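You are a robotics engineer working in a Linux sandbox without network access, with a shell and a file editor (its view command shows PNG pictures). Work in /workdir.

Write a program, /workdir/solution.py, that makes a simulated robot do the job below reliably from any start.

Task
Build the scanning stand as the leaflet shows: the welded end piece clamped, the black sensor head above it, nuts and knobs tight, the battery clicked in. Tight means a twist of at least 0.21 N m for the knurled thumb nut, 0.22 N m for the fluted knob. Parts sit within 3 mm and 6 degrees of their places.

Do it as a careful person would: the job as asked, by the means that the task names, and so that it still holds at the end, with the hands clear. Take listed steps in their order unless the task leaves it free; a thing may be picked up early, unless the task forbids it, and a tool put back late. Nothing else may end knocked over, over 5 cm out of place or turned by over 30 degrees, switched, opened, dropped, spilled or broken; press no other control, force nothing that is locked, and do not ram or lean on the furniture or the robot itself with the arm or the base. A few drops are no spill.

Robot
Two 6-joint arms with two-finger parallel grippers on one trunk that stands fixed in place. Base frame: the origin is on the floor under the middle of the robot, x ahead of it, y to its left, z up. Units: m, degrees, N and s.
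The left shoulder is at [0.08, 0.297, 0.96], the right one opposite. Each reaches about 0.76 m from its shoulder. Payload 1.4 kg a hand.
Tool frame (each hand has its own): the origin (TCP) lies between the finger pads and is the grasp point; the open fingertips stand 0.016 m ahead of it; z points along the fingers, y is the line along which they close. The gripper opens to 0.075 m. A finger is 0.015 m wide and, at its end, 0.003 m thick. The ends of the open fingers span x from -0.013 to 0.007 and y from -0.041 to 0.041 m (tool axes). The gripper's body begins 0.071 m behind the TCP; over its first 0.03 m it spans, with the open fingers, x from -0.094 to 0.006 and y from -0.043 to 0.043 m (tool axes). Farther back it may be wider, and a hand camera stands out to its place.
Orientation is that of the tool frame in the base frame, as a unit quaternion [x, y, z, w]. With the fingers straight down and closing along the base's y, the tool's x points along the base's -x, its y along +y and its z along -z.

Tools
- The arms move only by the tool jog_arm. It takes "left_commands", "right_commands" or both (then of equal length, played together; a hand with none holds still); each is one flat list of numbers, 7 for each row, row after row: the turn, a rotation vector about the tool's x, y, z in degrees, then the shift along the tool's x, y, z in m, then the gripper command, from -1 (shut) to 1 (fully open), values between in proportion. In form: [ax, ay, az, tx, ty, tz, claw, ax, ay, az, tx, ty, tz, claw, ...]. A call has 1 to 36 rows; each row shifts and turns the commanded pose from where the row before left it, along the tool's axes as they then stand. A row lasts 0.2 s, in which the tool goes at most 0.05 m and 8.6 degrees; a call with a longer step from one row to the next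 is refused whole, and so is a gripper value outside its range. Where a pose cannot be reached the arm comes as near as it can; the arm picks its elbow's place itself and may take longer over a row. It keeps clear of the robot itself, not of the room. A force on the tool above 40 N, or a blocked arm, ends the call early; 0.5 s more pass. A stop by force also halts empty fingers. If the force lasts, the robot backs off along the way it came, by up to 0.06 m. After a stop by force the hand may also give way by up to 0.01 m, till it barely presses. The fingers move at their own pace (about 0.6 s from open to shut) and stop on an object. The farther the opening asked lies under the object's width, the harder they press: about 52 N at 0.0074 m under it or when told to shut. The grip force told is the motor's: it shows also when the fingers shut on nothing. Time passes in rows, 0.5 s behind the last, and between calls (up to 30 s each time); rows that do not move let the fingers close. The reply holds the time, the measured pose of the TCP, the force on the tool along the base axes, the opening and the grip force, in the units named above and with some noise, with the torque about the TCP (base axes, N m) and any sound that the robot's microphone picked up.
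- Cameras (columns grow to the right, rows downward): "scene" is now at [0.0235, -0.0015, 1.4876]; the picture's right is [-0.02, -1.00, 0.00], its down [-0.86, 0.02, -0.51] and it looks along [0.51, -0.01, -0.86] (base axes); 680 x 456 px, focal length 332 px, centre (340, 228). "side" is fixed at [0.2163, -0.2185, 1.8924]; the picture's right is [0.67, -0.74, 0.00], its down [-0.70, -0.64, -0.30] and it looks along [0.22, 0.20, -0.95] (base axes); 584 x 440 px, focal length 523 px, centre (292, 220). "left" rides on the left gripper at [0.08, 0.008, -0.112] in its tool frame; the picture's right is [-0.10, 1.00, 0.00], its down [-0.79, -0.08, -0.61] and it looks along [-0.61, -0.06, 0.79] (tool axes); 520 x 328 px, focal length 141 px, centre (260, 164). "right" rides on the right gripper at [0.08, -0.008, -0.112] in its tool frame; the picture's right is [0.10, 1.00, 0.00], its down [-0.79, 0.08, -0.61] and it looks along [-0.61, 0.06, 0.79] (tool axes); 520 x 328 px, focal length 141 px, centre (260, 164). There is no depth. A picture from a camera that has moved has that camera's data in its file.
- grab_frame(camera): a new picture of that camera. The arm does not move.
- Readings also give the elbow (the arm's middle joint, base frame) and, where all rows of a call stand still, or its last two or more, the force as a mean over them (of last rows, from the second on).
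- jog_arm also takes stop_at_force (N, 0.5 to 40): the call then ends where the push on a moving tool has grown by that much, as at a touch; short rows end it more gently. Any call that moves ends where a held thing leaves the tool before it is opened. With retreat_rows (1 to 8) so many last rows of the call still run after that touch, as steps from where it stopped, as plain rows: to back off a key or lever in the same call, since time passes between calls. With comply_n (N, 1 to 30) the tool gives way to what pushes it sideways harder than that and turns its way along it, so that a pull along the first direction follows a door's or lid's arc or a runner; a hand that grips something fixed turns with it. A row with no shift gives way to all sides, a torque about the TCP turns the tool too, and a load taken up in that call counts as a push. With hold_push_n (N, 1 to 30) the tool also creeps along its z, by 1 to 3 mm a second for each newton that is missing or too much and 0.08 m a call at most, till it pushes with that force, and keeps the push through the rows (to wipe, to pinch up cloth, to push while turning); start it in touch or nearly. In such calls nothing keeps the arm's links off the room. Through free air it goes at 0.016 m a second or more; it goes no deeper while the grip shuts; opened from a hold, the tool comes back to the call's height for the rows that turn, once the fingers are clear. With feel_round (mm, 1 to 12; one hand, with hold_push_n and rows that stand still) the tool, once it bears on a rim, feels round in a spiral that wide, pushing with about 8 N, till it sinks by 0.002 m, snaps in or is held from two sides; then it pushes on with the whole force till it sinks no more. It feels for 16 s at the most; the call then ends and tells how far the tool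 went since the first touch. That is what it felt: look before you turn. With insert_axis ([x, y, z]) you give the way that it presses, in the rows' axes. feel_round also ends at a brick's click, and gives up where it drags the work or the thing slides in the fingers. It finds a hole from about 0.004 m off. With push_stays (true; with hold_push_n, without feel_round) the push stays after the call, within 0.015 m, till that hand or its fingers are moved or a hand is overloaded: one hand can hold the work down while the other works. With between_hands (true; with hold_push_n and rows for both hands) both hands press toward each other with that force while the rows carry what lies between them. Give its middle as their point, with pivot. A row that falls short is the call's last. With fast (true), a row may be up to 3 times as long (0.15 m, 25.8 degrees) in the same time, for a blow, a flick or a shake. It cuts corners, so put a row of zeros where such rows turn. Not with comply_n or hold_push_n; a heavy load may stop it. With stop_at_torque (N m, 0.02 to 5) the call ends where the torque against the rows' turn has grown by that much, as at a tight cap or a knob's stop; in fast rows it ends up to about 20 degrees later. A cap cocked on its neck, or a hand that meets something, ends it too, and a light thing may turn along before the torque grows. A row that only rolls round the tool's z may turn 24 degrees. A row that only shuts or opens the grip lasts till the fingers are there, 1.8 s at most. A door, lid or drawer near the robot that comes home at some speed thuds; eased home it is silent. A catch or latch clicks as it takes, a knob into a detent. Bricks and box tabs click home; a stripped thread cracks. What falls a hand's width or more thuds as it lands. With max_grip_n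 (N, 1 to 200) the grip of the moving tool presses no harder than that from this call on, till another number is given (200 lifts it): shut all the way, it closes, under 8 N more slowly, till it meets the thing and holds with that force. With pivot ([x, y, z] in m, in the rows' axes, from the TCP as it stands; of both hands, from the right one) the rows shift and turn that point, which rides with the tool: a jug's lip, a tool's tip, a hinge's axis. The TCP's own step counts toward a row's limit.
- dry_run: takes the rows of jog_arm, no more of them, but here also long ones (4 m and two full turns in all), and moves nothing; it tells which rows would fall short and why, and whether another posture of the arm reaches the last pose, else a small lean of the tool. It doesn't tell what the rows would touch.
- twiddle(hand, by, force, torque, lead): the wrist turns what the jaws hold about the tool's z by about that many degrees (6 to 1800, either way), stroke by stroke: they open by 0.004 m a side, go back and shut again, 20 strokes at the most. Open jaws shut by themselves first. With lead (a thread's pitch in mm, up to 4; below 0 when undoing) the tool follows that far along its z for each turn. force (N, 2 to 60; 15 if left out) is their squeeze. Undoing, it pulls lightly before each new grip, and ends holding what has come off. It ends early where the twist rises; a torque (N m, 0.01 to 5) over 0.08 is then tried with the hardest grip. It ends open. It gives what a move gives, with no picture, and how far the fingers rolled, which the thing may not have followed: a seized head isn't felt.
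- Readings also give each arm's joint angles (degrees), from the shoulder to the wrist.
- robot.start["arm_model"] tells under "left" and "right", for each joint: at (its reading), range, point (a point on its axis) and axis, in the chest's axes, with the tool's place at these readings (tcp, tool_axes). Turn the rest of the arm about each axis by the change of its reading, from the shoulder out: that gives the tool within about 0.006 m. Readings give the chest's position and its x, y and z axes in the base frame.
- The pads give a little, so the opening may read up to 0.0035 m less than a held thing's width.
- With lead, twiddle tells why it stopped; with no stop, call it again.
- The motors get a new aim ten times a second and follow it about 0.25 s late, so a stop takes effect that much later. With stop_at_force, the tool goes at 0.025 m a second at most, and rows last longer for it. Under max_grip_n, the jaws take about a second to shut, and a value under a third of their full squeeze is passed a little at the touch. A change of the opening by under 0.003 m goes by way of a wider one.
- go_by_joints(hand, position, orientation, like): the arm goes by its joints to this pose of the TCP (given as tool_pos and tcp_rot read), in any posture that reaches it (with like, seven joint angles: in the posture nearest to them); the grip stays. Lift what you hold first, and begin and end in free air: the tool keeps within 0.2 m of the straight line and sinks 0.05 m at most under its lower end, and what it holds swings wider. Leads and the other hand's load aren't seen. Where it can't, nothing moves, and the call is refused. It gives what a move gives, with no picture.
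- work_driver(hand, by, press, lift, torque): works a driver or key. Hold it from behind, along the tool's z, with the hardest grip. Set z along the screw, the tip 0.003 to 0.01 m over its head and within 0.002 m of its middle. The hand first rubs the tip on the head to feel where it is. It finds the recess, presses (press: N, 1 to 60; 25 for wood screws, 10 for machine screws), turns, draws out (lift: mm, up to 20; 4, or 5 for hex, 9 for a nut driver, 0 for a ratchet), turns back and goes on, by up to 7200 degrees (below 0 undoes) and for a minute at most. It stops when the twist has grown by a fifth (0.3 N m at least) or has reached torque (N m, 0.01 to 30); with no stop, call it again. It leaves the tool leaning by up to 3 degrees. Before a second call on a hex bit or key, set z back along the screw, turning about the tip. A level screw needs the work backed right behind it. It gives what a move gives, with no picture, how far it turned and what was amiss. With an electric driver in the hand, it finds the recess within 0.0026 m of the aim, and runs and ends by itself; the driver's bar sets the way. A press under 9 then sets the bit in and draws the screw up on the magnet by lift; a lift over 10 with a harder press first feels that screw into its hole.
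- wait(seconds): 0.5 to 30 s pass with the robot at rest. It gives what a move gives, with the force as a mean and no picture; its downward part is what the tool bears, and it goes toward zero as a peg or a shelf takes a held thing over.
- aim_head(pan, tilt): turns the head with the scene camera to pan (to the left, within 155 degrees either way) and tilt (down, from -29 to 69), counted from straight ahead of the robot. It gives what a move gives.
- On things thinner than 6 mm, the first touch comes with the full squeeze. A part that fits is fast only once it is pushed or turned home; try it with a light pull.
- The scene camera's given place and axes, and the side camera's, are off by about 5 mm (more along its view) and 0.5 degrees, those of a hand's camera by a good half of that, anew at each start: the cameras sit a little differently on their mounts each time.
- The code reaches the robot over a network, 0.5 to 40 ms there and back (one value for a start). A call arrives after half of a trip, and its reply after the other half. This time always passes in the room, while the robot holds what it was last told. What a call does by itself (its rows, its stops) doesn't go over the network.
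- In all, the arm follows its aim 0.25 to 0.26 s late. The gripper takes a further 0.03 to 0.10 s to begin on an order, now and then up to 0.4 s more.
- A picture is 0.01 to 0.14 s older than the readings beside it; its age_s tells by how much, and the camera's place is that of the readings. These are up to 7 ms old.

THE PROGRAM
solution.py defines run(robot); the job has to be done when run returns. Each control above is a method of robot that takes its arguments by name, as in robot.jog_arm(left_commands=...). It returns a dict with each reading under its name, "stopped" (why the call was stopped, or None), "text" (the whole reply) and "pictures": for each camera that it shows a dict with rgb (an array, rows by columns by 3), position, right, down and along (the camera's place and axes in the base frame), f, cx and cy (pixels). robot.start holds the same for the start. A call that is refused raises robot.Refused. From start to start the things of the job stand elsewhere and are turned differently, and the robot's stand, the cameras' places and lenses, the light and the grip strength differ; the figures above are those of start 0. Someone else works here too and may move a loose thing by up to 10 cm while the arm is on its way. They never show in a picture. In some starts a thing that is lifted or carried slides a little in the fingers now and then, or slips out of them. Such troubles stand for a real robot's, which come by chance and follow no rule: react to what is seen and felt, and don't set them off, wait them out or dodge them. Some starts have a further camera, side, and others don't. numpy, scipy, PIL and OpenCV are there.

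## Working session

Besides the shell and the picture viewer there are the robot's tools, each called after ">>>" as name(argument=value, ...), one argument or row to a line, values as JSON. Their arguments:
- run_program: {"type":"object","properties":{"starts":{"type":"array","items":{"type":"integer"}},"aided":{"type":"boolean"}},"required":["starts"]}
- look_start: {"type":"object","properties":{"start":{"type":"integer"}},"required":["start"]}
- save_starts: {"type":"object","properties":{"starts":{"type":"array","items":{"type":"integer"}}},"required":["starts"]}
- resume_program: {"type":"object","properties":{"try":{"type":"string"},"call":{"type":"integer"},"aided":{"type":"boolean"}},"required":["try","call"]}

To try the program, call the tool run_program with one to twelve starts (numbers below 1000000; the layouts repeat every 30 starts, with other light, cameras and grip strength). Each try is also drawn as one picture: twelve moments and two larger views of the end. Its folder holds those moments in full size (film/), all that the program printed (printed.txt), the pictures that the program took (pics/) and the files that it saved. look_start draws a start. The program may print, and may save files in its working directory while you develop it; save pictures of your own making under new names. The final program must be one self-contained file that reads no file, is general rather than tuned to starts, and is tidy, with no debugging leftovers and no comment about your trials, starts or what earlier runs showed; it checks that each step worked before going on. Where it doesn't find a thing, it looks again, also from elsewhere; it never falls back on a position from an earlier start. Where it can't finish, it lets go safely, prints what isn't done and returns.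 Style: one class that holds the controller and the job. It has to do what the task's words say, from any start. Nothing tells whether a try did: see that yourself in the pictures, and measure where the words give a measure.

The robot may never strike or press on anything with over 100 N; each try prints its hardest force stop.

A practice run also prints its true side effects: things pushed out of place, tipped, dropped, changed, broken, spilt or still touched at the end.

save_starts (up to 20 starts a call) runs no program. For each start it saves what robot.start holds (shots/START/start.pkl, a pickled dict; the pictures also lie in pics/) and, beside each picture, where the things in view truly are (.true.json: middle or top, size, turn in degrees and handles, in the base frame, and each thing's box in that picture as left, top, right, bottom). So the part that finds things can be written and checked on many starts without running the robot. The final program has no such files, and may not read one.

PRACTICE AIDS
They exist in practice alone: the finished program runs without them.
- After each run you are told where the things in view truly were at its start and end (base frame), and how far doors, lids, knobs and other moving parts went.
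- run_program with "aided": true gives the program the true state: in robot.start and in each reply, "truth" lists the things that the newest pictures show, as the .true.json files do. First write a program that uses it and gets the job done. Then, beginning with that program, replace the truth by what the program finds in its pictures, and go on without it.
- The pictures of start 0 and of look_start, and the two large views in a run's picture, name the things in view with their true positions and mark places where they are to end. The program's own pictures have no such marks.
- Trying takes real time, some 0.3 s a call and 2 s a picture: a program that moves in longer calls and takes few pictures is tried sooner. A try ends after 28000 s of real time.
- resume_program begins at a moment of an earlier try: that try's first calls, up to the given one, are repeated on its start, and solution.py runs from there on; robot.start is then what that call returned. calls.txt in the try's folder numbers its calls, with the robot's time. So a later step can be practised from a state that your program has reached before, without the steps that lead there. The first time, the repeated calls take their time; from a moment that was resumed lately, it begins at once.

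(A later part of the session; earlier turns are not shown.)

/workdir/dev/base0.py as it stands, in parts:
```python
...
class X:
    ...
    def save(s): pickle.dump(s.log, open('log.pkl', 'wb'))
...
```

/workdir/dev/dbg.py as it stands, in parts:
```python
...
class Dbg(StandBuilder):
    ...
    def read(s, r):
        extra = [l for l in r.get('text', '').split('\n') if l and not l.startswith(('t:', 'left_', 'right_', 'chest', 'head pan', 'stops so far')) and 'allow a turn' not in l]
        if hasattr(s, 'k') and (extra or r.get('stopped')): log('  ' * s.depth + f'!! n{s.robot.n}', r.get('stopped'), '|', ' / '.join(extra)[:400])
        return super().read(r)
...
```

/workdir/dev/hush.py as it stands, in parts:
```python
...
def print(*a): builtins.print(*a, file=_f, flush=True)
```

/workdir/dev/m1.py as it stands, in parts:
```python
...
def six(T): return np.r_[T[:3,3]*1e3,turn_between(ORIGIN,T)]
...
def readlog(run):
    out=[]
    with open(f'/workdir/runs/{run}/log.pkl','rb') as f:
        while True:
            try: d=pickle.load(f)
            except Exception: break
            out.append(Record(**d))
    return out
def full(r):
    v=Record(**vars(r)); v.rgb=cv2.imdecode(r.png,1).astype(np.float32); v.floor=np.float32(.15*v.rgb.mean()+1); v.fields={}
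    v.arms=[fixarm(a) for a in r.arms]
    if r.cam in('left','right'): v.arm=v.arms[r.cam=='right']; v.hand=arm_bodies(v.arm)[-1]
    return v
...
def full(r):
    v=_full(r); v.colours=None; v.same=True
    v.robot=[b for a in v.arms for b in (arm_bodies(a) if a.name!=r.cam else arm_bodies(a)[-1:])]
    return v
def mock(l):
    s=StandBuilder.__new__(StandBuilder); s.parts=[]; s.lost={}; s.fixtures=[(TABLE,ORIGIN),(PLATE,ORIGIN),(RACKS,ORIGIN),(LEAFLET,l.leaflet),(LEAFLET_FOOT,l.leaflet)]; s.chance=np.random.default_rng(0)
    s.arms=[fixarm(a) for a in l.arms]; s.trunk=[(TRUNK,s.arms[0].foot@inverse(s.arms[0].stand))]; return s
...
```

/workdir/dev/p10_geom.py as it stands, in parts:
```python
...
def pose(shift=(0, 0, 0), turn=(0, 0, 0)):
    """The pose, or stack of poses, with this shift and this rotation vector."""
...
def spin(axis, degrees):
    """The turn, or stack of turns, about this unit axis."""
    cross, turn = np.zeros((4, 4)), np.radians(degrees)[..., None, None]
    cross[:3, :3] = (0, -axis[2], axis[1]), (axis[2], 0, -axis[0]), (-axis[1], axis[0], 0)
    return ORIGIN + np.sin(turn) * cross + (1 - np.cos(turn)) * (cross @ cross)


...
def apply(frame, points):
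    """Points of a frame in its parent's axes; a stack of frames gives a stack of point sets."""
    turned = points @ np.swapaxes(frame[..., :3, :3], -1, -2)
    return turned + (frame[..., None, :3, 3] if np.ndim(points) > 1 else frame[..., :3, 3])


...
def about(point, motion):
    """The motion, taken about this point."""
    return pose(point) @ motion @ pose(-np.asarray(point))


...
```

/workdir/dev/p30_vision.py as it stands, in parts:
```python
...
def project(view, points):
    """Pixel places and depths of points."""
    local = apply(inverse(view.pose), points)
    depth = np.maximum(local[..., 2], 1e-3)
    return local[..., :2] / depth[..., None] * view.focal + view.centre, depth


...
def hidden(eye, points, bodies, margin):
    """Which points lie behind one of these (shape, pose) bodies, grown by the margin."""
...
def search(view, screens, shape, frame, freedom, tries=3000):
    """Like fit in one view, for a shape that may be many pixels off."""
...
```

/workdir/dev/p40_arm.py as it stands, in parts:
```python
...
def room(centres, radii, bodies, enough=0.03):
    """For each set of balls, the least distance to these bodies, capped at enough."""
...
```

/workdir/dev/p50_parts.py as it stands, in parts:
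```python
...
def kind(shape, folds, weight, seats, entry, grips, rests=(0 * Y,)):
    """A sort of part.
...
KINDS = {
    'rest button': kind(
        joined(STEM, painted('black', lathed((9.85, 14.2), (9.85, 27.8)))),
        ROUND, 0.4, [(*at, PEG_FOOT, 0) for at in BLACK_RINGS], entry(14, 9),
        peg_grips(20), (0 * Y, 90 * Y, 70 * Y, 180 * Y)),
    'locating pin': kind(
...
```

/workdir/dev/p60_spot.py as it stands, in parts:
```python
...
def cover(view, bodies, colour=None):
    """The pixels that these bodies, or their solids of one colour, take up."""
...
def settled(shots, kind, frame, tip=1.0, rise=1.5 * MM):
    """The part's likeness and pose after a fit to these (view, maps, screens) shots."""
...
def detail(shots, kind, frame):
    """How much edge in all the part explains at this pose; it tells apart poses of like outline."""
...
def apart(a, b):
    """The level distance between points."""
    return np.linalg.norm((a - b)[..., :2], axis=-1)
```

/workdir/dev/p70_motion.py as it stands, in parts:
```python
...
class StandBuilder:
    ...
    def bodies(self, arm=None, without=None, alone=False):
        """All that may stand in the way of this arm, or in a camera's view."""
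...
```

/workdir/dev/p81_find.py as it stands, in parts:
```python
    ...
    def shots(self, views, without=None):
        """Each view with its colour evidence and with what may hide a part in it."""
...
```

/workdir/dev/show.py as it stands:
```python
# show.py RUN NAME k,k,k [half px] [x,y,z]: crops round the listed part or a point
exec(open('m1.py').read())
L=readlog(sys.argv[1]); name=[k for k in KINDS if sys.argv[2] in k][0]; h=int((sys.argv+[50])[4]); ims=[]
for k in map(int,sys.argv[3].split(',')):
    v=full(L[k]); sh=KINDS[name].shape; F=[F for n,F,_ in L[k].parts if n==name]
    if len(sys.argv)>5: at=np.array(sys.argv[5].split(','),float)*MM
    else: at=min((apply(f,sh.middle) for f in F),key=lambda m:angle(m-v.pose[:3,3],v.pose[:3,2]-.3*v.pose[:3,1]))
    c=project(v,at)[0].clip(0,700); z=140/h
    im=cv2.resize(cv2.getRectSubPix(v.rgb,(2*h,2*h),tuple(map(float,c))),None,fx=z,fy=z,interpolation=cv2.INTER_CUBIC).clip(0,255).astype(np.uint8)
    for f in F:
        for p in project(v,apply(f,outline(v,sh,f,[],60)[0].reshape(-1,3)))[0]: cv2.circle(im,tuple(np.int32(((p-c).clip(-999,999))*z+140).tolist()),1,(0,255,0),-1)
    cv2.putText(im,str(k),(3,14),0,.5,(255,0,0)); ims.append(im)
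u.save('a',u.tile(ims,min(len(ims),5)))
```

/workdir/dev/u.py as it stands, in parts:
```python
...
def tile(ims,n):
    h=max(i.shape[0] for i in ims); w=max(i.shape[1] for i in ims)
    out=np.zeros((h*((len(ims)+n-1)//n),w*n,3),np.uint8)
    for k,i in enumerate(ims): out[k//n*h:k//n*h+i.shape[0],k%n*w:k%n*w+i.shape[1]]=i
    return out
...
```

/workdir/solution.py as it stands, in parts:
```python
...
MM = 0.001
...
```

```bash
cd /workdir/runs; sed -n '160,232p;316,326p;480,500p' 047_start140/out.txt | grep -v "look#\|inspect ->\|hold found\|tracked\|^ *bear" | cut -c1-165 | head -60; echo; sed -n '8,145p' 047_start139/out.txt | grep -v "inspect ->\|RAISED\|CHECK\|recover\|inspect n" | cut -c1-130 | head -70
```

```text
  plan n221 t473 rest button target[-27.0   0.0   8.0   0.0   0.0   0.0] seat 2
  fetch n221 t473 rest button
    lifting -> left grip[ -6.4   0.0  32.1   0.0 144.0   0.0] -> [-137.1  141.5   -0.0   -0.0   -0.0 -120.0] seat None c0.3 q[-31.9  39.6  13.7 -53.9 -36.6 -88.0]
    lifting -> left grip[ -8.2   8.1  22.6  48.5 123.8 -26.5] -> [-58.2 448.5   0.0  -0.0  -0.0 -15.0] seat None c3.0 q[ 23.9  38.9  24.8 -67.3 -49.3 -79.9]
    inspect n221 t473 square post
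      guesses -> 1.094 [114.0 350.3   4.0   0.2  -0.5   0.7]
      measured square post [114.0 350.3   4.0   0.3  -0.5   0.8] 2.1 true-mine [-0.2  0.1 -0.5] yaw -90.0
    fetch n227 t490 square post [191.7 368.1  13.2]
      lifting -> left grip[ -0.9   0.0  99.5   0.0 153.0   0.0] -> [ 15.6 259.6   0.0  -0.0   0.0 -22.5] seat None c0.2 q[-17.5  34.8   4.4 -65.3  -2.8  -4.5]
      lifting -> left grip[ -0.9   0.0  99.5   0.0 153.0   0.0] -> [-67.3 462.1   0.0   0.0   0.0   0.0] seat None c0.2 q[ 10.3  15.9  32.7 -74.4  -4.9  -9.4]
      pick n227 t490 square post left grip[ -0.9   0.0  99.5   0.0 153.0   0.0] -> [-67.3 462.1   0.0   0.0   0.0   0.0] seat None c0.2 q[ 10.3  15.9  32.7 -74.4  -4
        weight 1.4
      place n237 t514 gap 17.3 force [ 1.0 -1.1 -3.8] hold err [ 2.0 -0.0  2.1 -0.0  0.4 -0.0]
      weight -1.2
      RAISED fetch RuntimeError('the left arm fell short of its way') 
recover n242 t522 
  put_down n244 t524 left
    place n244 t524 gap 17.3 force [-0.1  0.1 -4.0] hold err [ 1.9 -0.1  1.9  0.3  5.7 -0.1]
    weight 1.8
    insert n248 t529 left [ -0.0 148.0  22.0   0.0   0.0   0.0]
      enter n248 t529 left [ -0.0 148.0  22.0   0.0   0.0   0.0]
        hook n248 t529 left [ -0.0 148.0  52.0   0.0   0.0   0.0]
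          weight 4.2
          b [ 0.0  0.0 -2.5] > [-17.8  -1.1  31.7  -3.7   3.3  -0.7] 4.7
          b [ 0.5  0.1 -2.5] > [-16.8  -0.3  31.6  -3.5   3.1  -0.5] 5.3
          b [ 1.0  0.2 -2.5] > [-15.5  -0.2  31.9  -3.6   2.9  -0.2] 4.5
          b [ 1.5  0.3 -2.5] > [-15.6   0.3  31.6  -3.5   3.1  -0.3] 4.8
          b [ 2.0  0.3 -2.5] > [-14.9   0.5  31.7  -3.4   2.9  -0.3] 4.5
          b [ 2.5  0.4 -2.5] > [-14.5   0.5  31.9  -3.5   2.9  -0.3] 4.1
          b [ 3.0  0.5 -2.5] > [-13.6   0.8  31.6  -3.4   2.8  -0.2] 3.8
          b [ 3.5  0.6 -2.5] > [-8.6  0.6 31.4 -3.4  2.3  0.1] 3.3
          b [ 3.9  0.9 -2.5] > [-2.5  1.9 29.6 -3.3  2.0  0.7] 1.8
          b [ 4.3  1.2 -2.5] > [ 7.8  3.6 27.2 -3.4  1.4  1.1] 1.5
          hook -> True
        sink n262 t543 left [ -0.0 148.0  22.0   0.0   0.0   0.0]
          b [-0.0 -0.0 -3.5] > [ 6.7  1.5 26.7 -1.0  0.3  0.1] 6.1
          b [-0.7 -0.1 -3.5] > [ 6.8  1.3 26.7 -0.5 -0.1 -0.2] 8.4
          b [-1.4 -0.2 -3.5] > [ 6.5  1.1 26.5 -0.5 -0.0 -0.8] 9.2
          b [-2.1 -0.4 -3.5] > [ 6.3  0.4 26.4 -0.5 -0.0 -0.8] 6.8
          b [-2.8 -0.5 -3.5] > [ 6.0  0.3 26.3 -0.2  0.1  0.0] 5.5
          b [-3.0 -0.3 -3.5] > [ 5.9  0.3 26.2 -0.1  0.1 -0.4] 6.6
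          b [-3.0 -0.2 -3.5] > [ 5.9  0.3 26.3 -0.1  0.1 -0.5] 8.0
          b [-3.0  0.0 -3.5] > [ 5.7  1.3 26.2 -0.1  0.0  0.3] 6.8
          b [-2.9 -0.9 -3.5] > [ 5.3 -0.2 26.4 -0.2  0.1 -0.0] 8.3
          b [-3.0 -0.1 -3.5] > [ 5.5  0.1 26.7 -0.2  0.0 -0.2] 7.3
          b [-3.0 -0.2 -3.5] > [ 5.0  1.6 26.2 -0.1  0.1  1.9] 4.9
        b [-0.0 -0.0 -2.5] > [ 9.0 -0.6 26.9 -0.0 -1.0  0.4] 6.8
      enter n277 t560 left [  2.4 148.1  22.0   0.0   0.0   0.0]
        hook n277 t560 left [  2.4 148.1  52.0   0.0   0.0   0.0]
          weight 0.8
          hook -> True
  put_down n356 t651 left
    place n356 t651 gap 17.6 force [-0.3 -0.8 -4.1] hold err [ 2.5  0.2  2.2 -0.4 15.4  0.4]
    weight 0.5
    insert n360 t654 left [ -0.0 148.0  22.0   0.0   0.0   0.0]
      enter n360 t654 left [ -0.0 148.0  22.0   0.0   0.0   0.0]
        hook n360 t654 left [ -0.0 148.0  52.0   0.0   0.0   0.0]
          weight 0.7
  let_go n487 t835 left
    !! n488 stopped in row 1 (left hand): the force on the tool changed by as much as was asked; the commanded pose now lies on the row's line, as far along as the t

  look#5 l [ 0.4 -0.2 -0.1 -0.1 -0.2 -0.1]
  look#6 l [-1.0 -0.4 -0.4 -0.1 -0.0 -0.1]
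  look#7 l [-0.5  0.5 -0.2  0.1 -0.0 -0.1]
calibrate n31 t68 right
  look#8 r [ 4.3  3.5 14.9 -2.1  0.4  0.9]
  look#9 r [ 5.8 -3.7 -5.9 -0.7 -0.5  0.2]
  look#10 r [ 0.9  1.0 -2.6  0.2  0.1  0.2]
  look#11 r [-1.8  1.4 -0.6  0.2 -0.1  0.2]
  look#12 r [-0.0  0.8 -1.2  0.4 -0.2  0.1]
  look#13 r [ 0.3  1.4 -0.4  0.3  0.1  0.2]
  look#14 r [ 0.6 -0.6  0.2  0.0 -0.1  0.0]
survey n54 t112 rest button
  scene#15
    look#16 r
    look#17 r
    look#18 l [-0.3  0.3  0.0  0.1  0.0 -0.1]
    look#19 l [-0.1  0.8 -0.4  0.1  0.0  0.1]
    guesses -> 1.256 [-139.1  137.7    9.5   16.1   89.1  -16.1] 1.093 [-140.0  136.9   12.2   77.8   63.9   48.4]
    measured rest button [-139.1  137.8    9.6   16.3   89.0  -16.3] 2.3 true-mine [13.1 -4.9  0.5] yaw 70.0
survey n69 t145 rest button
  scene#20
    look#21 r
    look#22 r
  look#23 r [ 0.0 -0.2 -2.5  0.1 -0.1  0.1]
  look#24 r [ 0.3 -0.9 -0.9 -0.0 -0.2  0.0]
    look#25 r [ 0.3 -0.5 -0.6  0.0 -0.1  0.1]
    look#26 r [-0.1  0.0  0.6 -0.7 -0.0 -0.0]
    measured rest button [  30.8 -202.2    0.2    0.2    0.0   -1.1] 1.9 true-mine [-143.8  330.3   -4.1] yaw 70.0
fit_part n91 t254 rest button 0
    look#27 r [ 0.6 -0.7 -1.0  0.0 -0.2 -0.0]
    look#28 r [-0.6 -0.5 -1.1  0.1  0.0  0.1]
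fit_part n101 t269 rest button 0
  survey n101 t269 rest button
    scene#29
      look#30 r
      look#31 r
      look#32 r [ 0.3 -0.3 -0.6  0.1 -0.1  0.1]
      look#33 r [-0.2 -0.0 -0.4  0.1 -0.2 -0.0]
    look#34 r [ 0.2 -0.2 -0.2  0.0 -0.1  0.0]
    look#35 r [-0.0 -0.1 -0.3 -0.1  0.0 -0.0]
      look#36 r [ 0.6 -0.0  0.4  0.1  0.0 -0.0]
      look#37 r [ 0.0  0.5  0.3  0.0 -0.1  0.0]
      guesses -> 0.8291 [  43.3 -165.6   -4.9  -40.1   45.4 -162.0]
      measured rest button [  43.2 -166.2   -5.3  -40.1   45.5 -162.0] 1.8 true-mine [-162.6  300.6    4.8] yaw 70.0
    look#38 r [-0.5  0.0 -0.1 -0.1  0.0 -0.1]
    look#39 r [ 0.1 -0.1 -0.4  0.1 -0.0  0.0]
fit_part n138 t368 rest button 0
  survey n138 t368 rest button
    scene#40
      look#41 r [ 0.1 -0.3 -0.3  0.1  0.0 -0.1]
      look#42 r [-0.1 -1.0  0.4  0.0  0.1 -0.1]
      look#43 r [-0.0 -0.1 -0.2  0.1 -0.0  0.0]
      look#44 r [ 0.1  0.9 -0.1  0.1 -0.0  0.3]
    look#45 r [ 0.0 -0.4 -0.2  0.0  0.0 -0.2]
    look#46 r [-0.4 -0.2 -0.2  0.2 -0.1  0.1]
    look#47 r [ 0.0 -1.7  0.1  0.1 -0.1 -0.1]
    look#48 r [ 0.0  0.1 -0.1  0.0 -0.0  0.1]
      look#49 r [-0.5 -0.4  0.1 -0.2  0.1 -0.1]
      look#50 r [-1.1 -0.1 -0.5 -0.2  0.1 -0.1]
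    look#51 l [-0.1 -0.1 -0.0  0.1  0.1 -0.0]
    look#52 l [-0.3  0.5 -0.2 -0.0  0.0 -0.0]
      look#53 l [-0.1 -0.2 -0.3 -0.0  0.1 -0.1]
      look#54 l [ 0.2  0.3 -0.1  0.0  0.0  0.0]
      guesses -> 1.228 [-136.5  137.4    3.1   13.7   68.8  -19.6]
      measured rest button [-136.3  137.9    3.2   14.5   68.6  -20.8] 2.2 true-mine [11.4 -4.6  2.0] yaw 70.0
      look#55 l [-0.1 -0.7  0.0 -0.1  0.1 -0.1]
      look#56 l
    look#57 l
    look#58 l [ 0.1  0.1  0.2 -0.1 -0.0  0.1]
      look#59 l [-0.5  0.2  0.3  0.0  0.1  0.0]
```

```bash
cd /workdir/dev; export PYTHONPATH=.:$PYTHONPATH; sed -n '238,250p' ../runs/047_start140/calls.txt | cut -c1-200; sed -n '176,196p' ../runs/047_start140/out.txt | cut -c1-150; cat > /tmp/q.py <<'E'
exec(open('m1.py').read())
np.set_printoptions(precision=1)
L=readlog('047_start140')
for k in range(66,78):
    a=L[k].arms[0]; print(k,L[k].cam,a['joints'],a['command']-a['joints'],a['synced'])
E
python3 /tmp/q.py; rm -f ../v/*; python3 show.py 047_start139 button 18,19,53,55,56 40 -128,133,8
```

```text
238 513.9 s grab_frame
239 514.9 s go_by_joints
240 518.8 s jog_arm
241 518.9 s grab_frame
242 521.7 s jog_arm
243 522.5 s go_by_joints
244 524.4 s jog_arm
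245 524.6 s grab_frame
246 525.6 s go_by_joints
247 529.0 s jog_arm
248 529.0 s grab_frame
249 530.6 s jog_arm
250 532.0 s jog_arm
        tracked [-0.3  0.3  0.1]
        look#63 l [ 0.0 -0.1  0.1  0.0  0.0 -0.0]
        tracked [-1.0 -0.1  0.2]
        weight 1.4
      place n237 t514 gap 17.3 force [ 1.0 -1.1 -3.8] hold err [ 2.0 -0.0  2.1 -0.0  0.4 -0.0]
      look#64 l [-0.3 -0.2 -0.0 -0.0  0.1 -0.1]
      hold found 0.67/142 amt [-0.1  0.4  0.6  1.7 -0.2] > [ 175.6 -111.7   43.4   -0.3    2.7    1.5] -3.8
      weight -1.2
      look#65 l [ 0.2 -0.0  0.8 -0.0 -0.1 -0.2]
      hold found 0.77/150 amt [ 0.0 -0.6 -0.1  0.9  0.0] > [16.9  2.3 34.8  0.4 -2.4 -0.2] 11.1
      RAISED fetch RuntimeError('the left arm fell short of its way') 
recover n242 t522 
  put_down n244 t524 left
    place n244 t524 gap 17.3 force [-0.1  0.1 -4.0] hold err [ 1.9 -0.1  1.9  0.3  5.7 -0.1]
    look#66 l [ 0.1  1.0  0.0 -0.0  0.1  0.1]
    hold found 0.50/151 amt [-0.0  0.0  0.1  0.3 -0.1] > [-26.0 318.0  43.6   0.3  -7.5   0.2] -4.0
    weight 1.8
    look#67 l [-0.5  0.1 -0.1 -0.1  0.0 -0.1]
    hold found 0.77/152 amt [ 0.5 -0.4  0.4  3.7 -0.1] > [-18.1   0.0  31.6   0.4   8.8  -0.3] 2.8
    insert n248 t529 left [ -0.0 148.0  22.0   0.0   0.0   0.0]
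      enter n248 t529 left [ -0.0 148.0  22.0   0.0   0.0   0.0]
66 left [ 10.7   5.6  33.2 -77.2  -4.8  -7.5] [ 0.2 -1.0 -1.0 -0.3  0.2  0.1] True
67 left [-34.6  36.1 -11.6 -49.6  19.1  30.6] [-0.2  0.1  1.3 -1.6  0.9  0.3] True
68 left [-33.6  31.0  -2.4 -58.0  18.0  30.3] [ 0.7  1.0 -0.6 -4.9  1.4 -0.3] True
69 left [-35.9  31.1   2.1 -68.2  25.5  29.2] [ 0.2  1.5  1.3 -0.1 -0.8 -0.3] True
70 left [-33.2  30.7  -0.4 -64.5  19.1  30.1] [ 0.3 -0.2  0.4 -1.2 -0.4 -0.3] True
71 left [-35.9  31.1   3.3 -69.9  24.1  28.5] [-0.0  1.9  0.4  0.5  0.2  0.8] True
72 left [-37.0  33.9  -6.2 -58.1  25.4  29.6] [-0.3 -0.1  0.9 -1.4 -0.2  0.3] True
73 left [-36.6  30.2   5.6 -71.0  24.4  29.3] [-0.3  2.1 -0.0  0.6  0.3  0.9] True
74 left [-33.3  30.4   0.7 -65.3  19.0  30.3] [ 0.4  0.3  0.0 -0.9 -0.8 -0.3] True
75 left [-34.8  33.7   5.2 -74.7  23.8  28.0] [ 0.0  1.2  0.6  0.6 -0.5  0.4] True
76 left [-38.2  29.6   3.9 -69.3  29.5  28.2] [ 0.3  0.5 -0.8 -0.0 -0.4 -0.5] True
77 left [-35.8  30.2  16.0 -77.8  23.7  29.1] [ 0.1 -1.0  0.6 -1.1 -0.2  0.1] True
```

View /workdir/v/a.png

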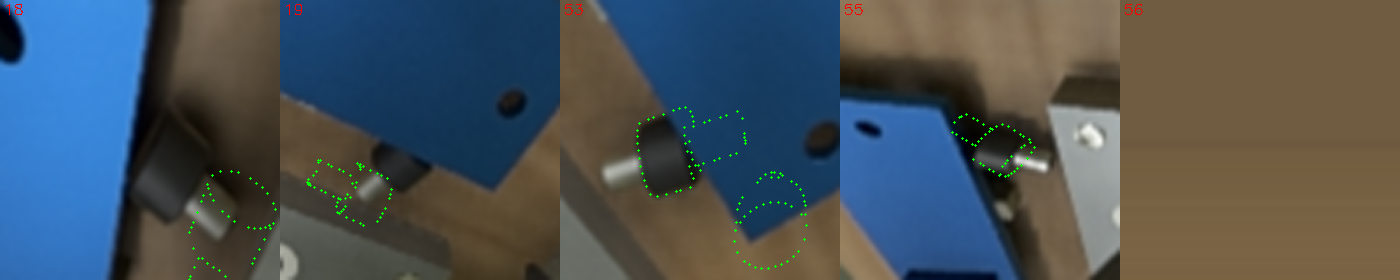

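```bash
cd /workdir/dev; export PYTHONPATH=.:$PYTHONPATH OMP_NUM_THREADS=1; cat an73.py; cat > /tmp/q.py <<'E'
exec(open('m1.py').read())
for run,ks,name,at in (('047_start139',(18,19),'rest button',[-139.1,137.8,9.6,16.3,89.0,-16.3]),('047_start139',(53,54),'rest button',[-136.3,137.9,3.2,14.5,68.6,-20.8]),('047_start132',(145,146),'reference target',None)):
    L=readlog(run); s=mock(L[ks[1]]); V=[full(L[k]) for k in ks]; kind=KINDS[name]
    if at is None: F=[F for n,F,se in L[ks[1]+1].parts if n==name and se is None]; F=min(F,key=lambda f:f[0,3]+abs(f[1,3]))
    else: F=pose(np.array(at[:3])*MM,at[3:])
    s.parts=[Record(name=n,kind=KINDS[n],pose=f,seat=se) for n,f,se in L[ks[1]].parts if not(n==name and apart(f[:3,3],F[:3,3])<.08)]
    sh=s.shots(V); c=apply(F,kind.patch); print(run,ks)
    for yaw in range(0,360,45):
        sc,G=settled(sh,kind,about(c,spin(Z,yaw))@F,tip=12,rise=5*MM); sc,G=settled(sh,kind,G,tip=12,rise=5*MM)
        print(yaw,round(sc,2),round(detail(sh,kind,G),2),six(G).round(),'pen',round(1e3*float(room(apply(G,kind.shape.marks),0,s.bodies(alone=True))),1),'hid',[round(float(hidden(v.pose[:3,3],apply(G,kind.shape.marks),scr,0).mean()),2) for v,_,scr in sh])
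E
python3 /tmp/q.py
```

```text
# replays the inspections of these runs, against what was measured then
exec(open('m1.py').read())
import re
np.set_printoptions(precision=1)
def one(run):
    T=open(run+'/out.txt').read().split('\n'); run=run.split('/')[-1]; L=readlog(run); out=[]
    for i,l in enumerate(T):
        m=re.match(r' *inspect n(\d+) t\d+ (.*?)( R)?$',l)
        if not m or not re.search(sys.argv[1],m[2]) or 'look#' not in T[i+2] or 'look#' not in T[i+1]: continue
        ks=[int(re.search(r'look#(\d+)',x)[1]) for x in T[i+1:i+3]]; name=m[2]
        s=mock(L[ks[1]]); s.lost={}; s.parts=[Record(name=n,kind=KINDS[n],pose=F,seat=st,score=1.7,berthed=False) for n,F,st in L[ks[1]].parts]
        V=[full(L[k]) for k in ks]; s.close_views=lambda *a: V
        P=[p for p in s.loose(name)]
        if not P: continue
        p=min(P,key=lambda p:sum(angle(mid(p)-v.pose[:3,3],v.pose[:3,2]-.3*v.pose[:3,1]) for v in V))
        me=[x for x in T[i+3:i+5] if 'measured' in x]; c=np.zeros(3)
        if me: F=np.array(re.search(r'\[([^\]]*)\]',me[0])[1].split(),float); c=apply(pose(F[:3]*MM,F[3:]),p.kind.shape.middle)
        p.berthed=bool(me) and 'guesses' not in T[i+3]
        old=[(q.name,mid(q)) for q in s.parts]; t=time.time()
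        try: p=s.inspect(p); e=(c-mid(p))*1e3
        except LookupError as x: e=c*1e3
        new=[(q.name,np.int32(mid(q)*1e3).tolist()) for q in s.parts if all(n!=q.name or apart(o,mid(q))>.02 for n,o in old)]
        out.append((name,run,m[1],e,new,round(time.time()-t,1)))
    return out
from multiprocessing import Pool
R=sum(Pool(2).map(one,sorted(sum([glob.glob(f'/workdir/runs/{a}*') for a in sys.argv[2:]],[])),1),[])
print(len(R),np.mean([r[-1] for r in R]))
for r in R:
    if np.linalg.norm(r[3])>3 or r[4]: print(*r)
047_start139 (18, 19)
0 1.25 0.31 [-140.00  137.00   12.00   15.00   95.00  -13.00] pen -0.1 hid [0.3, 0.67]
45 0.51 -0.0 [-139.00  121.00    6.00  -18.00   86.00   19.00] pen -2.7 hid [0.27, 0.69]
90 0.94 0.2 [-129.00  111.00    9.00  -50.00   80.00   53.00] pen -0.8 hid [0.05, 0.57]
135 0.25 -0.12 [-108.00  112.00   12.00  -98.00   55.00   86.00] pen -0.7 hid [0.0, 0.16]
180 1.12 0.44 [-100.00  124.00    9.00 -114.00   19.00  119.00] pen -0.6 hid [0.0, 0.14]
225 0.33 -0.0 [-102.00  138.00    8.00  115.00   25.00 -114.00] pen -2.1 hid [0.0, 0.18]
270 0.75 0.15 [-112.00  150.00    9.00   85.00   59.00  -87.00] pen -0.9 hid [0.0, 0.2]
315 0.1 -0.15 [-128.00  149.00   11.00   59.00   78.00  -54.00] pen 0.2 hid [0.08, 0.53]
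047_start139 (53, 54)
0 1.23 0.33 [-136.00  138.00    3.00   12.00   69.00  -25.00] pen -1.2 hid [0.45, 0.45]
45 0.2 -0.05 [-136.00  123.00    3.00  -14.00   69.00   19.00] pen -1.7 hid [0.47, 0.49]
90 0.73 0.2 [-129.00  113.00    5.00  -41.00   72.00   54.00] pen -1.9 hid [0.41, 0.43]
135 0.52 0.13 [-117.00  115.00   -2.00  -43.00   37.00   96.00] pen -5.3 hid [0.14, 0.19]
180 0.9 0.38 [-101.00  123.00    8.00 -111.00   25.00  125.00] pen -0.4 hid [0.08, 0.09]
225 0.39 0.1 [-102.00  130.00    3.00   96.00   -9.00 -145.00] pen -0.9 hid [0.11, 0.12]
270 0.54 0.12 [-114.00  150.00   -0.00   60.00   49.00  -93.00] pen -4.1 hid [0.12, 0.15]
315 0.23 -0.01 [-126.00  148.00    1.00   42.00   53.00  -64.00] pen -3.1 hid [0.4, 0.44]
047_start132 (145, 146)
0 1.28 0.49 [-140.00   67.00    5.00  -28.00   45.00   84.00] pen -2.9 hid [0.31, 0.32]
45 1.49 0.45 [-119.00   78.00   -2.00  -35.00   27.00  134.00] pen -4.6 hid [0.15, 0.27]
90 1.17 0.42 [-107.00   88.00    0.00   53.00  -25.00 -168.00] pen -2.9 hid [0.03, 0.09]
135 0.94 0.31 [-111.00  113.00    5.00   51.00    7.00 -126.00] pen -1.8 hid [0.02, 0.05]
180 0.37 0.16 [-131.00  122.00    4.00   33.00   27.00  -80.00] pen -3.6 hid [0.2, 0.29]
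225 0.27 0.08 [-147.00  115.00    1.00   20.00   33.00  -43.00] pen -3.8 hid [0.34, 0.34]
270 1.21 0.47 [-160.00  101.00    1.00    4.00   40.00    4.00] pen -3.8 hid [0.37, 0.37]
315 1.34 0.45 [-152.00   80.00   -0.00  -11.00   37.00   50.00] pen -5.8 hid [0.37, 0.37]
```

```bash
cd /workdir/dev; export PYTHONPATH=.:$PYTHONPATH OMP_NUM_THREADS=1; python3 - <<'E'
s=open('/tmp/q.py').read()
s=s[:s.index("        print(yaw")]+"""        st=[]
        for v,m,_ in sh:
            b=[(kind.shape,G)]; k=(cover(v,b)>cover(v,b,kind.colour)); st.append(round(float(m['steel'][k].mean()),2))
        print(yaw,round(sc,2),round(detail(sh,kind,G),2),six(G)[:3].round(),st)
    for v,m,_ in sh:
        q=tuple(map(float,project(v,c)[0]))
        for im in (v.rgb,np.dstack([m['steel']*127+128]*3)): ims.append(cv2.resize(cv2.getRectSubPix(im,(90,90),q),None,fx=2.5,fy=2.5,interpolation=cv2.INTER_CUBIC).clip(0,255).astype(np.uint8))
u.save('a',u.tile(ims,4))
"""
s=s.replace("for run,ks","ims=[]\nfor run,ks").replace("range(0,360,45)","(0,45,90,135,180,270)")
open('/tmp/q2.py','w').write(s)
E
rm -f ../v/*; python3 /tmp/q2.py; sed -n '/^def hidden/,/^def fit/p' p30_vision.py
```

```text
047_start139 (18, 19)
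0 1.25 0.31 [-140.00  137.00   12.00] [-0.15, 0.1]
45 0.51 -0.0 [-139.00  121.00    6.00] [0.09, 0.1]
90 0.94 0.2 [-129.00  111.00    9.00] [-0.42, 0.03]
135 0.25 -0.12 [-108.00  112.00   12.00] [0.69, -0.24]
180 1.12 0.44 [-100.00  124.00    9.00] [0.3, 0.8]
270 0.75 0.15 [-112.00  150.00    9.00] [-0.65, -0.64]
047_start139 (53, 54)
0 1.23 0.33 [-136.00  138.00    3.00] [0.1, 0.07]
45 0.2 -0.05 [-136.00  123.00    3.00] [0.08, 0.1]
90 0.73 0.2 [-129.00  113.00    5.00] [0.04, 0.1]
135 0.52 0.13 [-117.00  115.00   -2.00] [0.05, nan]
180 0.9 0.38 [-101.00  123.00    8.00] [0.88, 0.32]
270 0.54 0.12 [-114.00  150.00   -0.00] [-0.6, -0.82]
047_start132 (145, 146)
0 1.28 0.49 [-140.00   67.00    5.00] [nan, 0.03]
45 1.49 0.45 [-119.00   78.00   -2.00] [nan, 0.02]
90 1.17 0.42 [-107.00   88.00    0.00] [0.94, -1.0]
135 0.94 0.31 [-111.00  113.00    5.00] [-0.71, nan]
180 0.37 0.16 [-131.00  122.00    4.00] [0.08, 0.04]
270 1.21 0.47 [-160.00  101.00    1.00] [0.1, 0.01]
def hidden(eye, points, bodies, margin):
    """Which points lie behind one of these (shape, pose) bodies, grown by the margin."""
    out = np.zeros(len(points), bool)
    for shape, frame in bodies:
        back = inverse(frame)
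        starts, end = apply(back, points), apply(back, eye)
        rays = unit(end - starts)
        for one in shape.solids:
            middle, planes, reach = one.middle, one.planes, np.linalg.norm(one.half) + abs(margin)
            along = np.maximum(np.sum((middle - starts) * rays, 1), 0)
            miss = np.linalg.norm(starts + rays * along[:, None] - middle, axis=1)
            near = np.flatnonzero((miss < reach) & ~out)
            if len(near):
                first = starts[near] @ planes[:, :3].T + planes[:, 3] - margin
                fall = first - (planes[:, :3] @ end + planes[:, 3] - margin)
                cut = first / np.where(fall == 0, 1e-12, fall)
                enter = np.where(fall >= 0, cut, 0).max(1).clip(0, None)
                leave = np.where(fall < 0, cut, 1).min(1).clip(None, 1)
                out[near] = enter < leave
    return out


def facing(edges, eye):
    """Which of these edges make a line as seen from the eye."""
    to_eye = unit(eye - edges[:, :3])
    face_a, face_b = np.sum(to_eye * edges[:, 6:9], -1), np.sum(to_eye * edges[:, 9:12], -1)
    bend = np.sum(edges[:, 6:9] * edges[:, 9:12], 1)
    sharp = (bend < 0.75) | (bend > 0.99995)
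    return (face_a * face_b < 0) | sharp & (np.minimum(face_a, face_b) > 0.15)


def outline(view, shape, frame, screens=(), most=300):
    """The places and tangents, in the shape's axes, of its edges that show in the view."""
    eye = view.pose[:3, 3]
    edges = shape.edges[facing(shape.edges, apply(inverse(frame), eye))]
    points = apply(frame, edges[:, :3])
    pixels, depth = project(view, points)
    ahead = project(view, apply(frame, edges[:, :3] + edges[:, 3:6] * edges[:, 12:]))[0]
    length = np.linalg.norm(ahead - pixels, axis=1) * (in_picture(view, pixels) & (depth > 0.02))
    marks = np.floor(np.cumsum(length) / max(1.0, length.sum() / most))
    picked = np.flatnonzero(np.diff(marks, prepend=0))
    picked = picked[~hidden(eye, points[picked], [(shape, frame)], -0.1 * MM)]
    picked = picked[~hidden(eye, points[picked], screens, 1.5 * MM)]
    return edges[picked, :3], edges[picked, 3:6]


def pixels_and_normals(view, frame, places, tangents):
    pixels = project(view, apply(frame, places))[0]
    along = unit(project(view, apply(frame, places + tangents * 0.1 * MM))[0] - pixels)
    return pixels, np.stack([-along[..., 1], along[..., 0]], -1)


def edge_field(view, blur):
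    """Edge strength from 0 to 1, as a vector at twice the edge's angle, blurred."""
    if blur not in view.fields:
        smooth = np.log(cv2.GaussianBlur(view.rgb, (0, 0), 0.7) + view.floor)
        dx, dy = (cv2.Sobel(smooth, -1, *order, scale=1 / 8) for order in ((1, 0), (0, 1)))
        field = np.dstack([(dx * dx - dy * dy).sum(2), (2 * dx * dy).sum(2)])
        field /= np.linalg.norm(field, axis=2, keepdims=True) + 0.006
        view.fields[blur] = cv2.GaussianBlur(field, (0, 0), blur) if blur else field
    return view.fields[blur]


def edge_support(view, frames, places, tangents, blur=0, weights=None):
    """How well the outline lies on the picture's edges at each of these poses, up to 1."""
    pixels, normals = pixels_and_normals(view, frames, places, tangents)
    doubled = np.stack([normals[..., 0] ** 2 - normals[..., 1] ** 2,
                        2 * normals[..., 0] * normals[..., 1]], -1)
    agreement = np.sum(sample(edge_field(view, blur), pixels) * doubled, -1)
    return np.average(agreement * in_picture(view, pixels), -1, weights)


def nearest_edges(view, pixels, normals, reach):
    """For each pixel, the step along its normal to the likeliest edge and that edge's weight."""
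    steps = np.arange(-reach - 1, reach + 1.01, 0.5)
    line = pixels[:, None] + steps[:, None] * normals[:, None]
    aside = normals[:, None, ::-1] * (0.6, -0.6)
    profile = sum(sample(view.rgb, line + k * aside, cv2.INTER_CUBIC) for k in (-1, 1)) / 2
    level = profile.mean(1, keepdims=True) + view.floor
    slope = np.linalg.norm((profile[:, 2:] - profile[:, :-2]) / level, axis=2)
    before, here, after = slope[:, :-2], slope[:, 1:-1], slope[:, 2:]
    steps = steps[2:-2]
    strength = np.where((here >= before) & (here > after), here ** 2 / (here ** 2 + 0.015), 0)
    best = np.argmax(strength * np.exp(-(steps / reach) ** 2), 1)
    at = np.arange(len(best)), best
    curve = np.maximum(2 * here[at] - before[at] - after[at], 1e-6)
    return steps[best] + np.clip(0.25 * (after[at] - before[at]) / curve, -0.5, 0.5), strength[at]


def fit(views, shape, frame, freedom, reaches=(4, 3, 2, 2), start=None, most=300):/tmp/q2.py:13: RuntimeWarning: Mean of empty slice.
  b=[(kind.shape,G)]; k=(cover(v,b)>cover(v,b,kind.colour)); st.append(round(float(m['steel'][k].mean()),2))
numpy/_core/_methods.py:144: RuntimeWarning: invalid value encountered in divide
  ret = ret.dtype.type(ret / rcount)
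```

View /workdir/v/a.png

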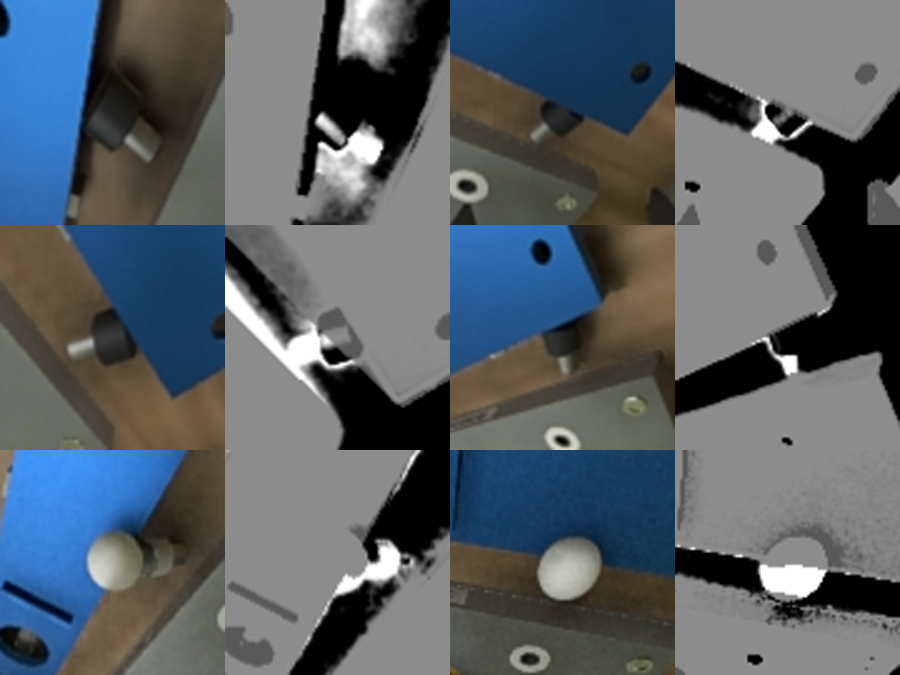

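```bash
cd /workdir/runs; n=$(grep -n "look#222" 047_start141/out.txt | cut -d: -f1); sed -n "$((n-24)),$((n+3))p" 047_start141/out.txt | cut -c1-120; cd ../dev; cat > /tmp/q3.py <<'E'
import re,glob,numpy as np
for f in sorted(glob.glob('/workdir/runs/04[1-7]*/out.txt')):
    T=open(f).read().split('\n'); out=[]
    for i,l in enumerate(T):
        if re.search('confirm n.*(knob|nut)',l):
            j=max(k for k in range(i) if 'hold found' in T[k]); a=max(k for k in range(i) if ' insert n' in T[k])
            v=np.array(re.findall(r'> \[([^\]]*)\]',T[j])[0].split(),float)
            out.append('%s%d:%.0f%s'%(l.split()[-1][0],sum(' enter n' in x for x in T[a:i]),np.hypot(*v[:2]),'!' if any('RAISED' in x for x in T[i:i+14]) else ''))
    print(f[14:26],*out,end=' | ')
E
python3 /tmp/q3.py
```

```text
        b [ 3.5  0.2 -2.5] > [ 2.4  0.5  3.7  2.1 -8.6  0.1] -0.2
        b [ 3.8  1.1 -2.5] > [ 3.7  1.4  3.8  2.1 -8.8  0.0] 0.3
        b [ 4.4  0.8 -2.5] > [ 4.4  1.8  3.8  2.2 -8.8  0.2] 1.4
        hook -> True
      sink n1026 t1718 right [  -0.2 -148.3  189.0    0.0   -0.0   14.7]
        b [-0.0 -0.0 -3.5] > [ 4.0  0.4  1.2  0.5 -0.2 -0.0] -4.7
        b [-0.0 -0.0 -3.5] > [ 3.7  1.5  1.6  0.4 -0.2  0.2] 2.4
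        b [-0.6 -0.3 -3.5] > [ 3.5  2.4  1.7  0.4 -0.3  0.3] 4.0
        b [-1.2 -0.7 -3.5] > [ 3.4  0.7  1.5  0.2 -0.3 -0.1] 2.5
        b [-2.0 -0.7 -3.5] > [ 2.4  0.0  0.7  0.3 -0.1 -0.2] 0.5
        b [-2.7 -0.6 -3.5] > [ 0.7  1.4  1.3  0.2  0.1 -0.4] 3.0
        b [-1.9 -2.3 -3.5] > [ 0.4 -0.7  1.0 -0.1 -0.0  0.8] 4.0
        b [-1.8 -2.4 -3.5] > [-0.0 -0.8  1.2 -0.1 -0.2  0.8] 4.3
        b [-0.1  3.0 -3.5] > [-0.5  1.7  0.9  0.4 -0.1 -1.4] 2.7
        b [ 0.6 -2.9 -3.5] > [ 0.4 -1.2  0.9 -0.1 -0.3 -1.6] 3.6
        b [ 0.3  3.0 -3.5] > [ 0.1  1.4  1.2  0.5 -0.3 -1.5] 2.7
        b [-0.5 -3.0 -3.5] > [ 0.5 -1.1  1.0 -0.1 -0.4 -0.0] 1.5
      b [-0.0 -0.0 -2.5] > [ 0.0  0.1  1.1  0.1 -0.2  0.3] 3.5
    look#221 r [-0.3 -1.0  0.7  0.0 -0.0 -0.2]
    hold found 0.78/73 amt [ 0.0  0.0 -0.0  0.2  0.0] > [-0.3 -0.9  1.8  0.1 -0.0  0.1] 3.5
    b [-0.0 -0.0 -8.0] > [ 0.1  0.1  0.9  0.2 -0.2  0.2] 9.5
  release n1041 t1735 right
    b [0.0 0.0 0.0] > [-1.0 -0.7  1.1  0.1 -0.2  0.1] -2.4
  confirm n1044 t1738 right fluted knob
    look#222 r [-0.0 -0.2  0.8  0.0  0.3 -0.0]
    sitting fluted knob True [ 1.6 -0.5  0.4 -0.3 -1.2 -0.0] 
  screw n1045 t1738 fluted knob [  -0.2 -148.3  182.0    0.0    0.0   -0.3]
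    look#223 r [ 1.8  0.1  0.4  0.4 -0.0 -0.1]
041_start101 n1:3 n1:1 k1:1 k5:2 | 041_start105 | 041_start80/ n1:4 n1:0 k1:4 k6:6 | 041_start81/ n2:2 n1:0 k1:1 k2:1 | 041_start82/ n1:2 n1:1 k1:1 k1:1 | 041_start85/ | 041_start87/ n1:1 n1:1 k1:1 k1:0 | 041_start89/ n3:3 n1:1 k1:1 k1:3 | 041_start90/ n1:1 n1:0 k5:2 k3:2 | 041_start94/ n1:0 n1:1 k1:2 k1:1 | 041_start96/ n1:0 n1:0 k1:1 k1:1 | 041_start97/ n1:1 n1:0 k1:0 k1:2 | 043_start131 | 045_start105 | 046_start105 n1:0 | 047_start132 n1:0 n1:1 k2:8! | 047_start133 | 047_start134 n1:0 n1:1 k1:1 k3:4 | 047_start135 n1:1 n1:0 k1:1 k1:1 | 047_start136 n1:0 n1:0 k1:2 k1:1 | 047_start137 n1:1 n6:2 k1:2 k1:2 | 047_start138 n1:0 n1:1 k1:1 k1:2 | 047_start139 n1:1 n1:1 k1:2 k1:3 | 047_start140 n1:1 n1:0 k6:3 k1:1 | 047_start141 n1:0 n1:1 k1:1! k1:2 k6:3 | 047_start142 n1:1 n1:1 k1:2 k1:2 | 047_start143 n1:2 n1:0 k1:1 k1:2 | 
```

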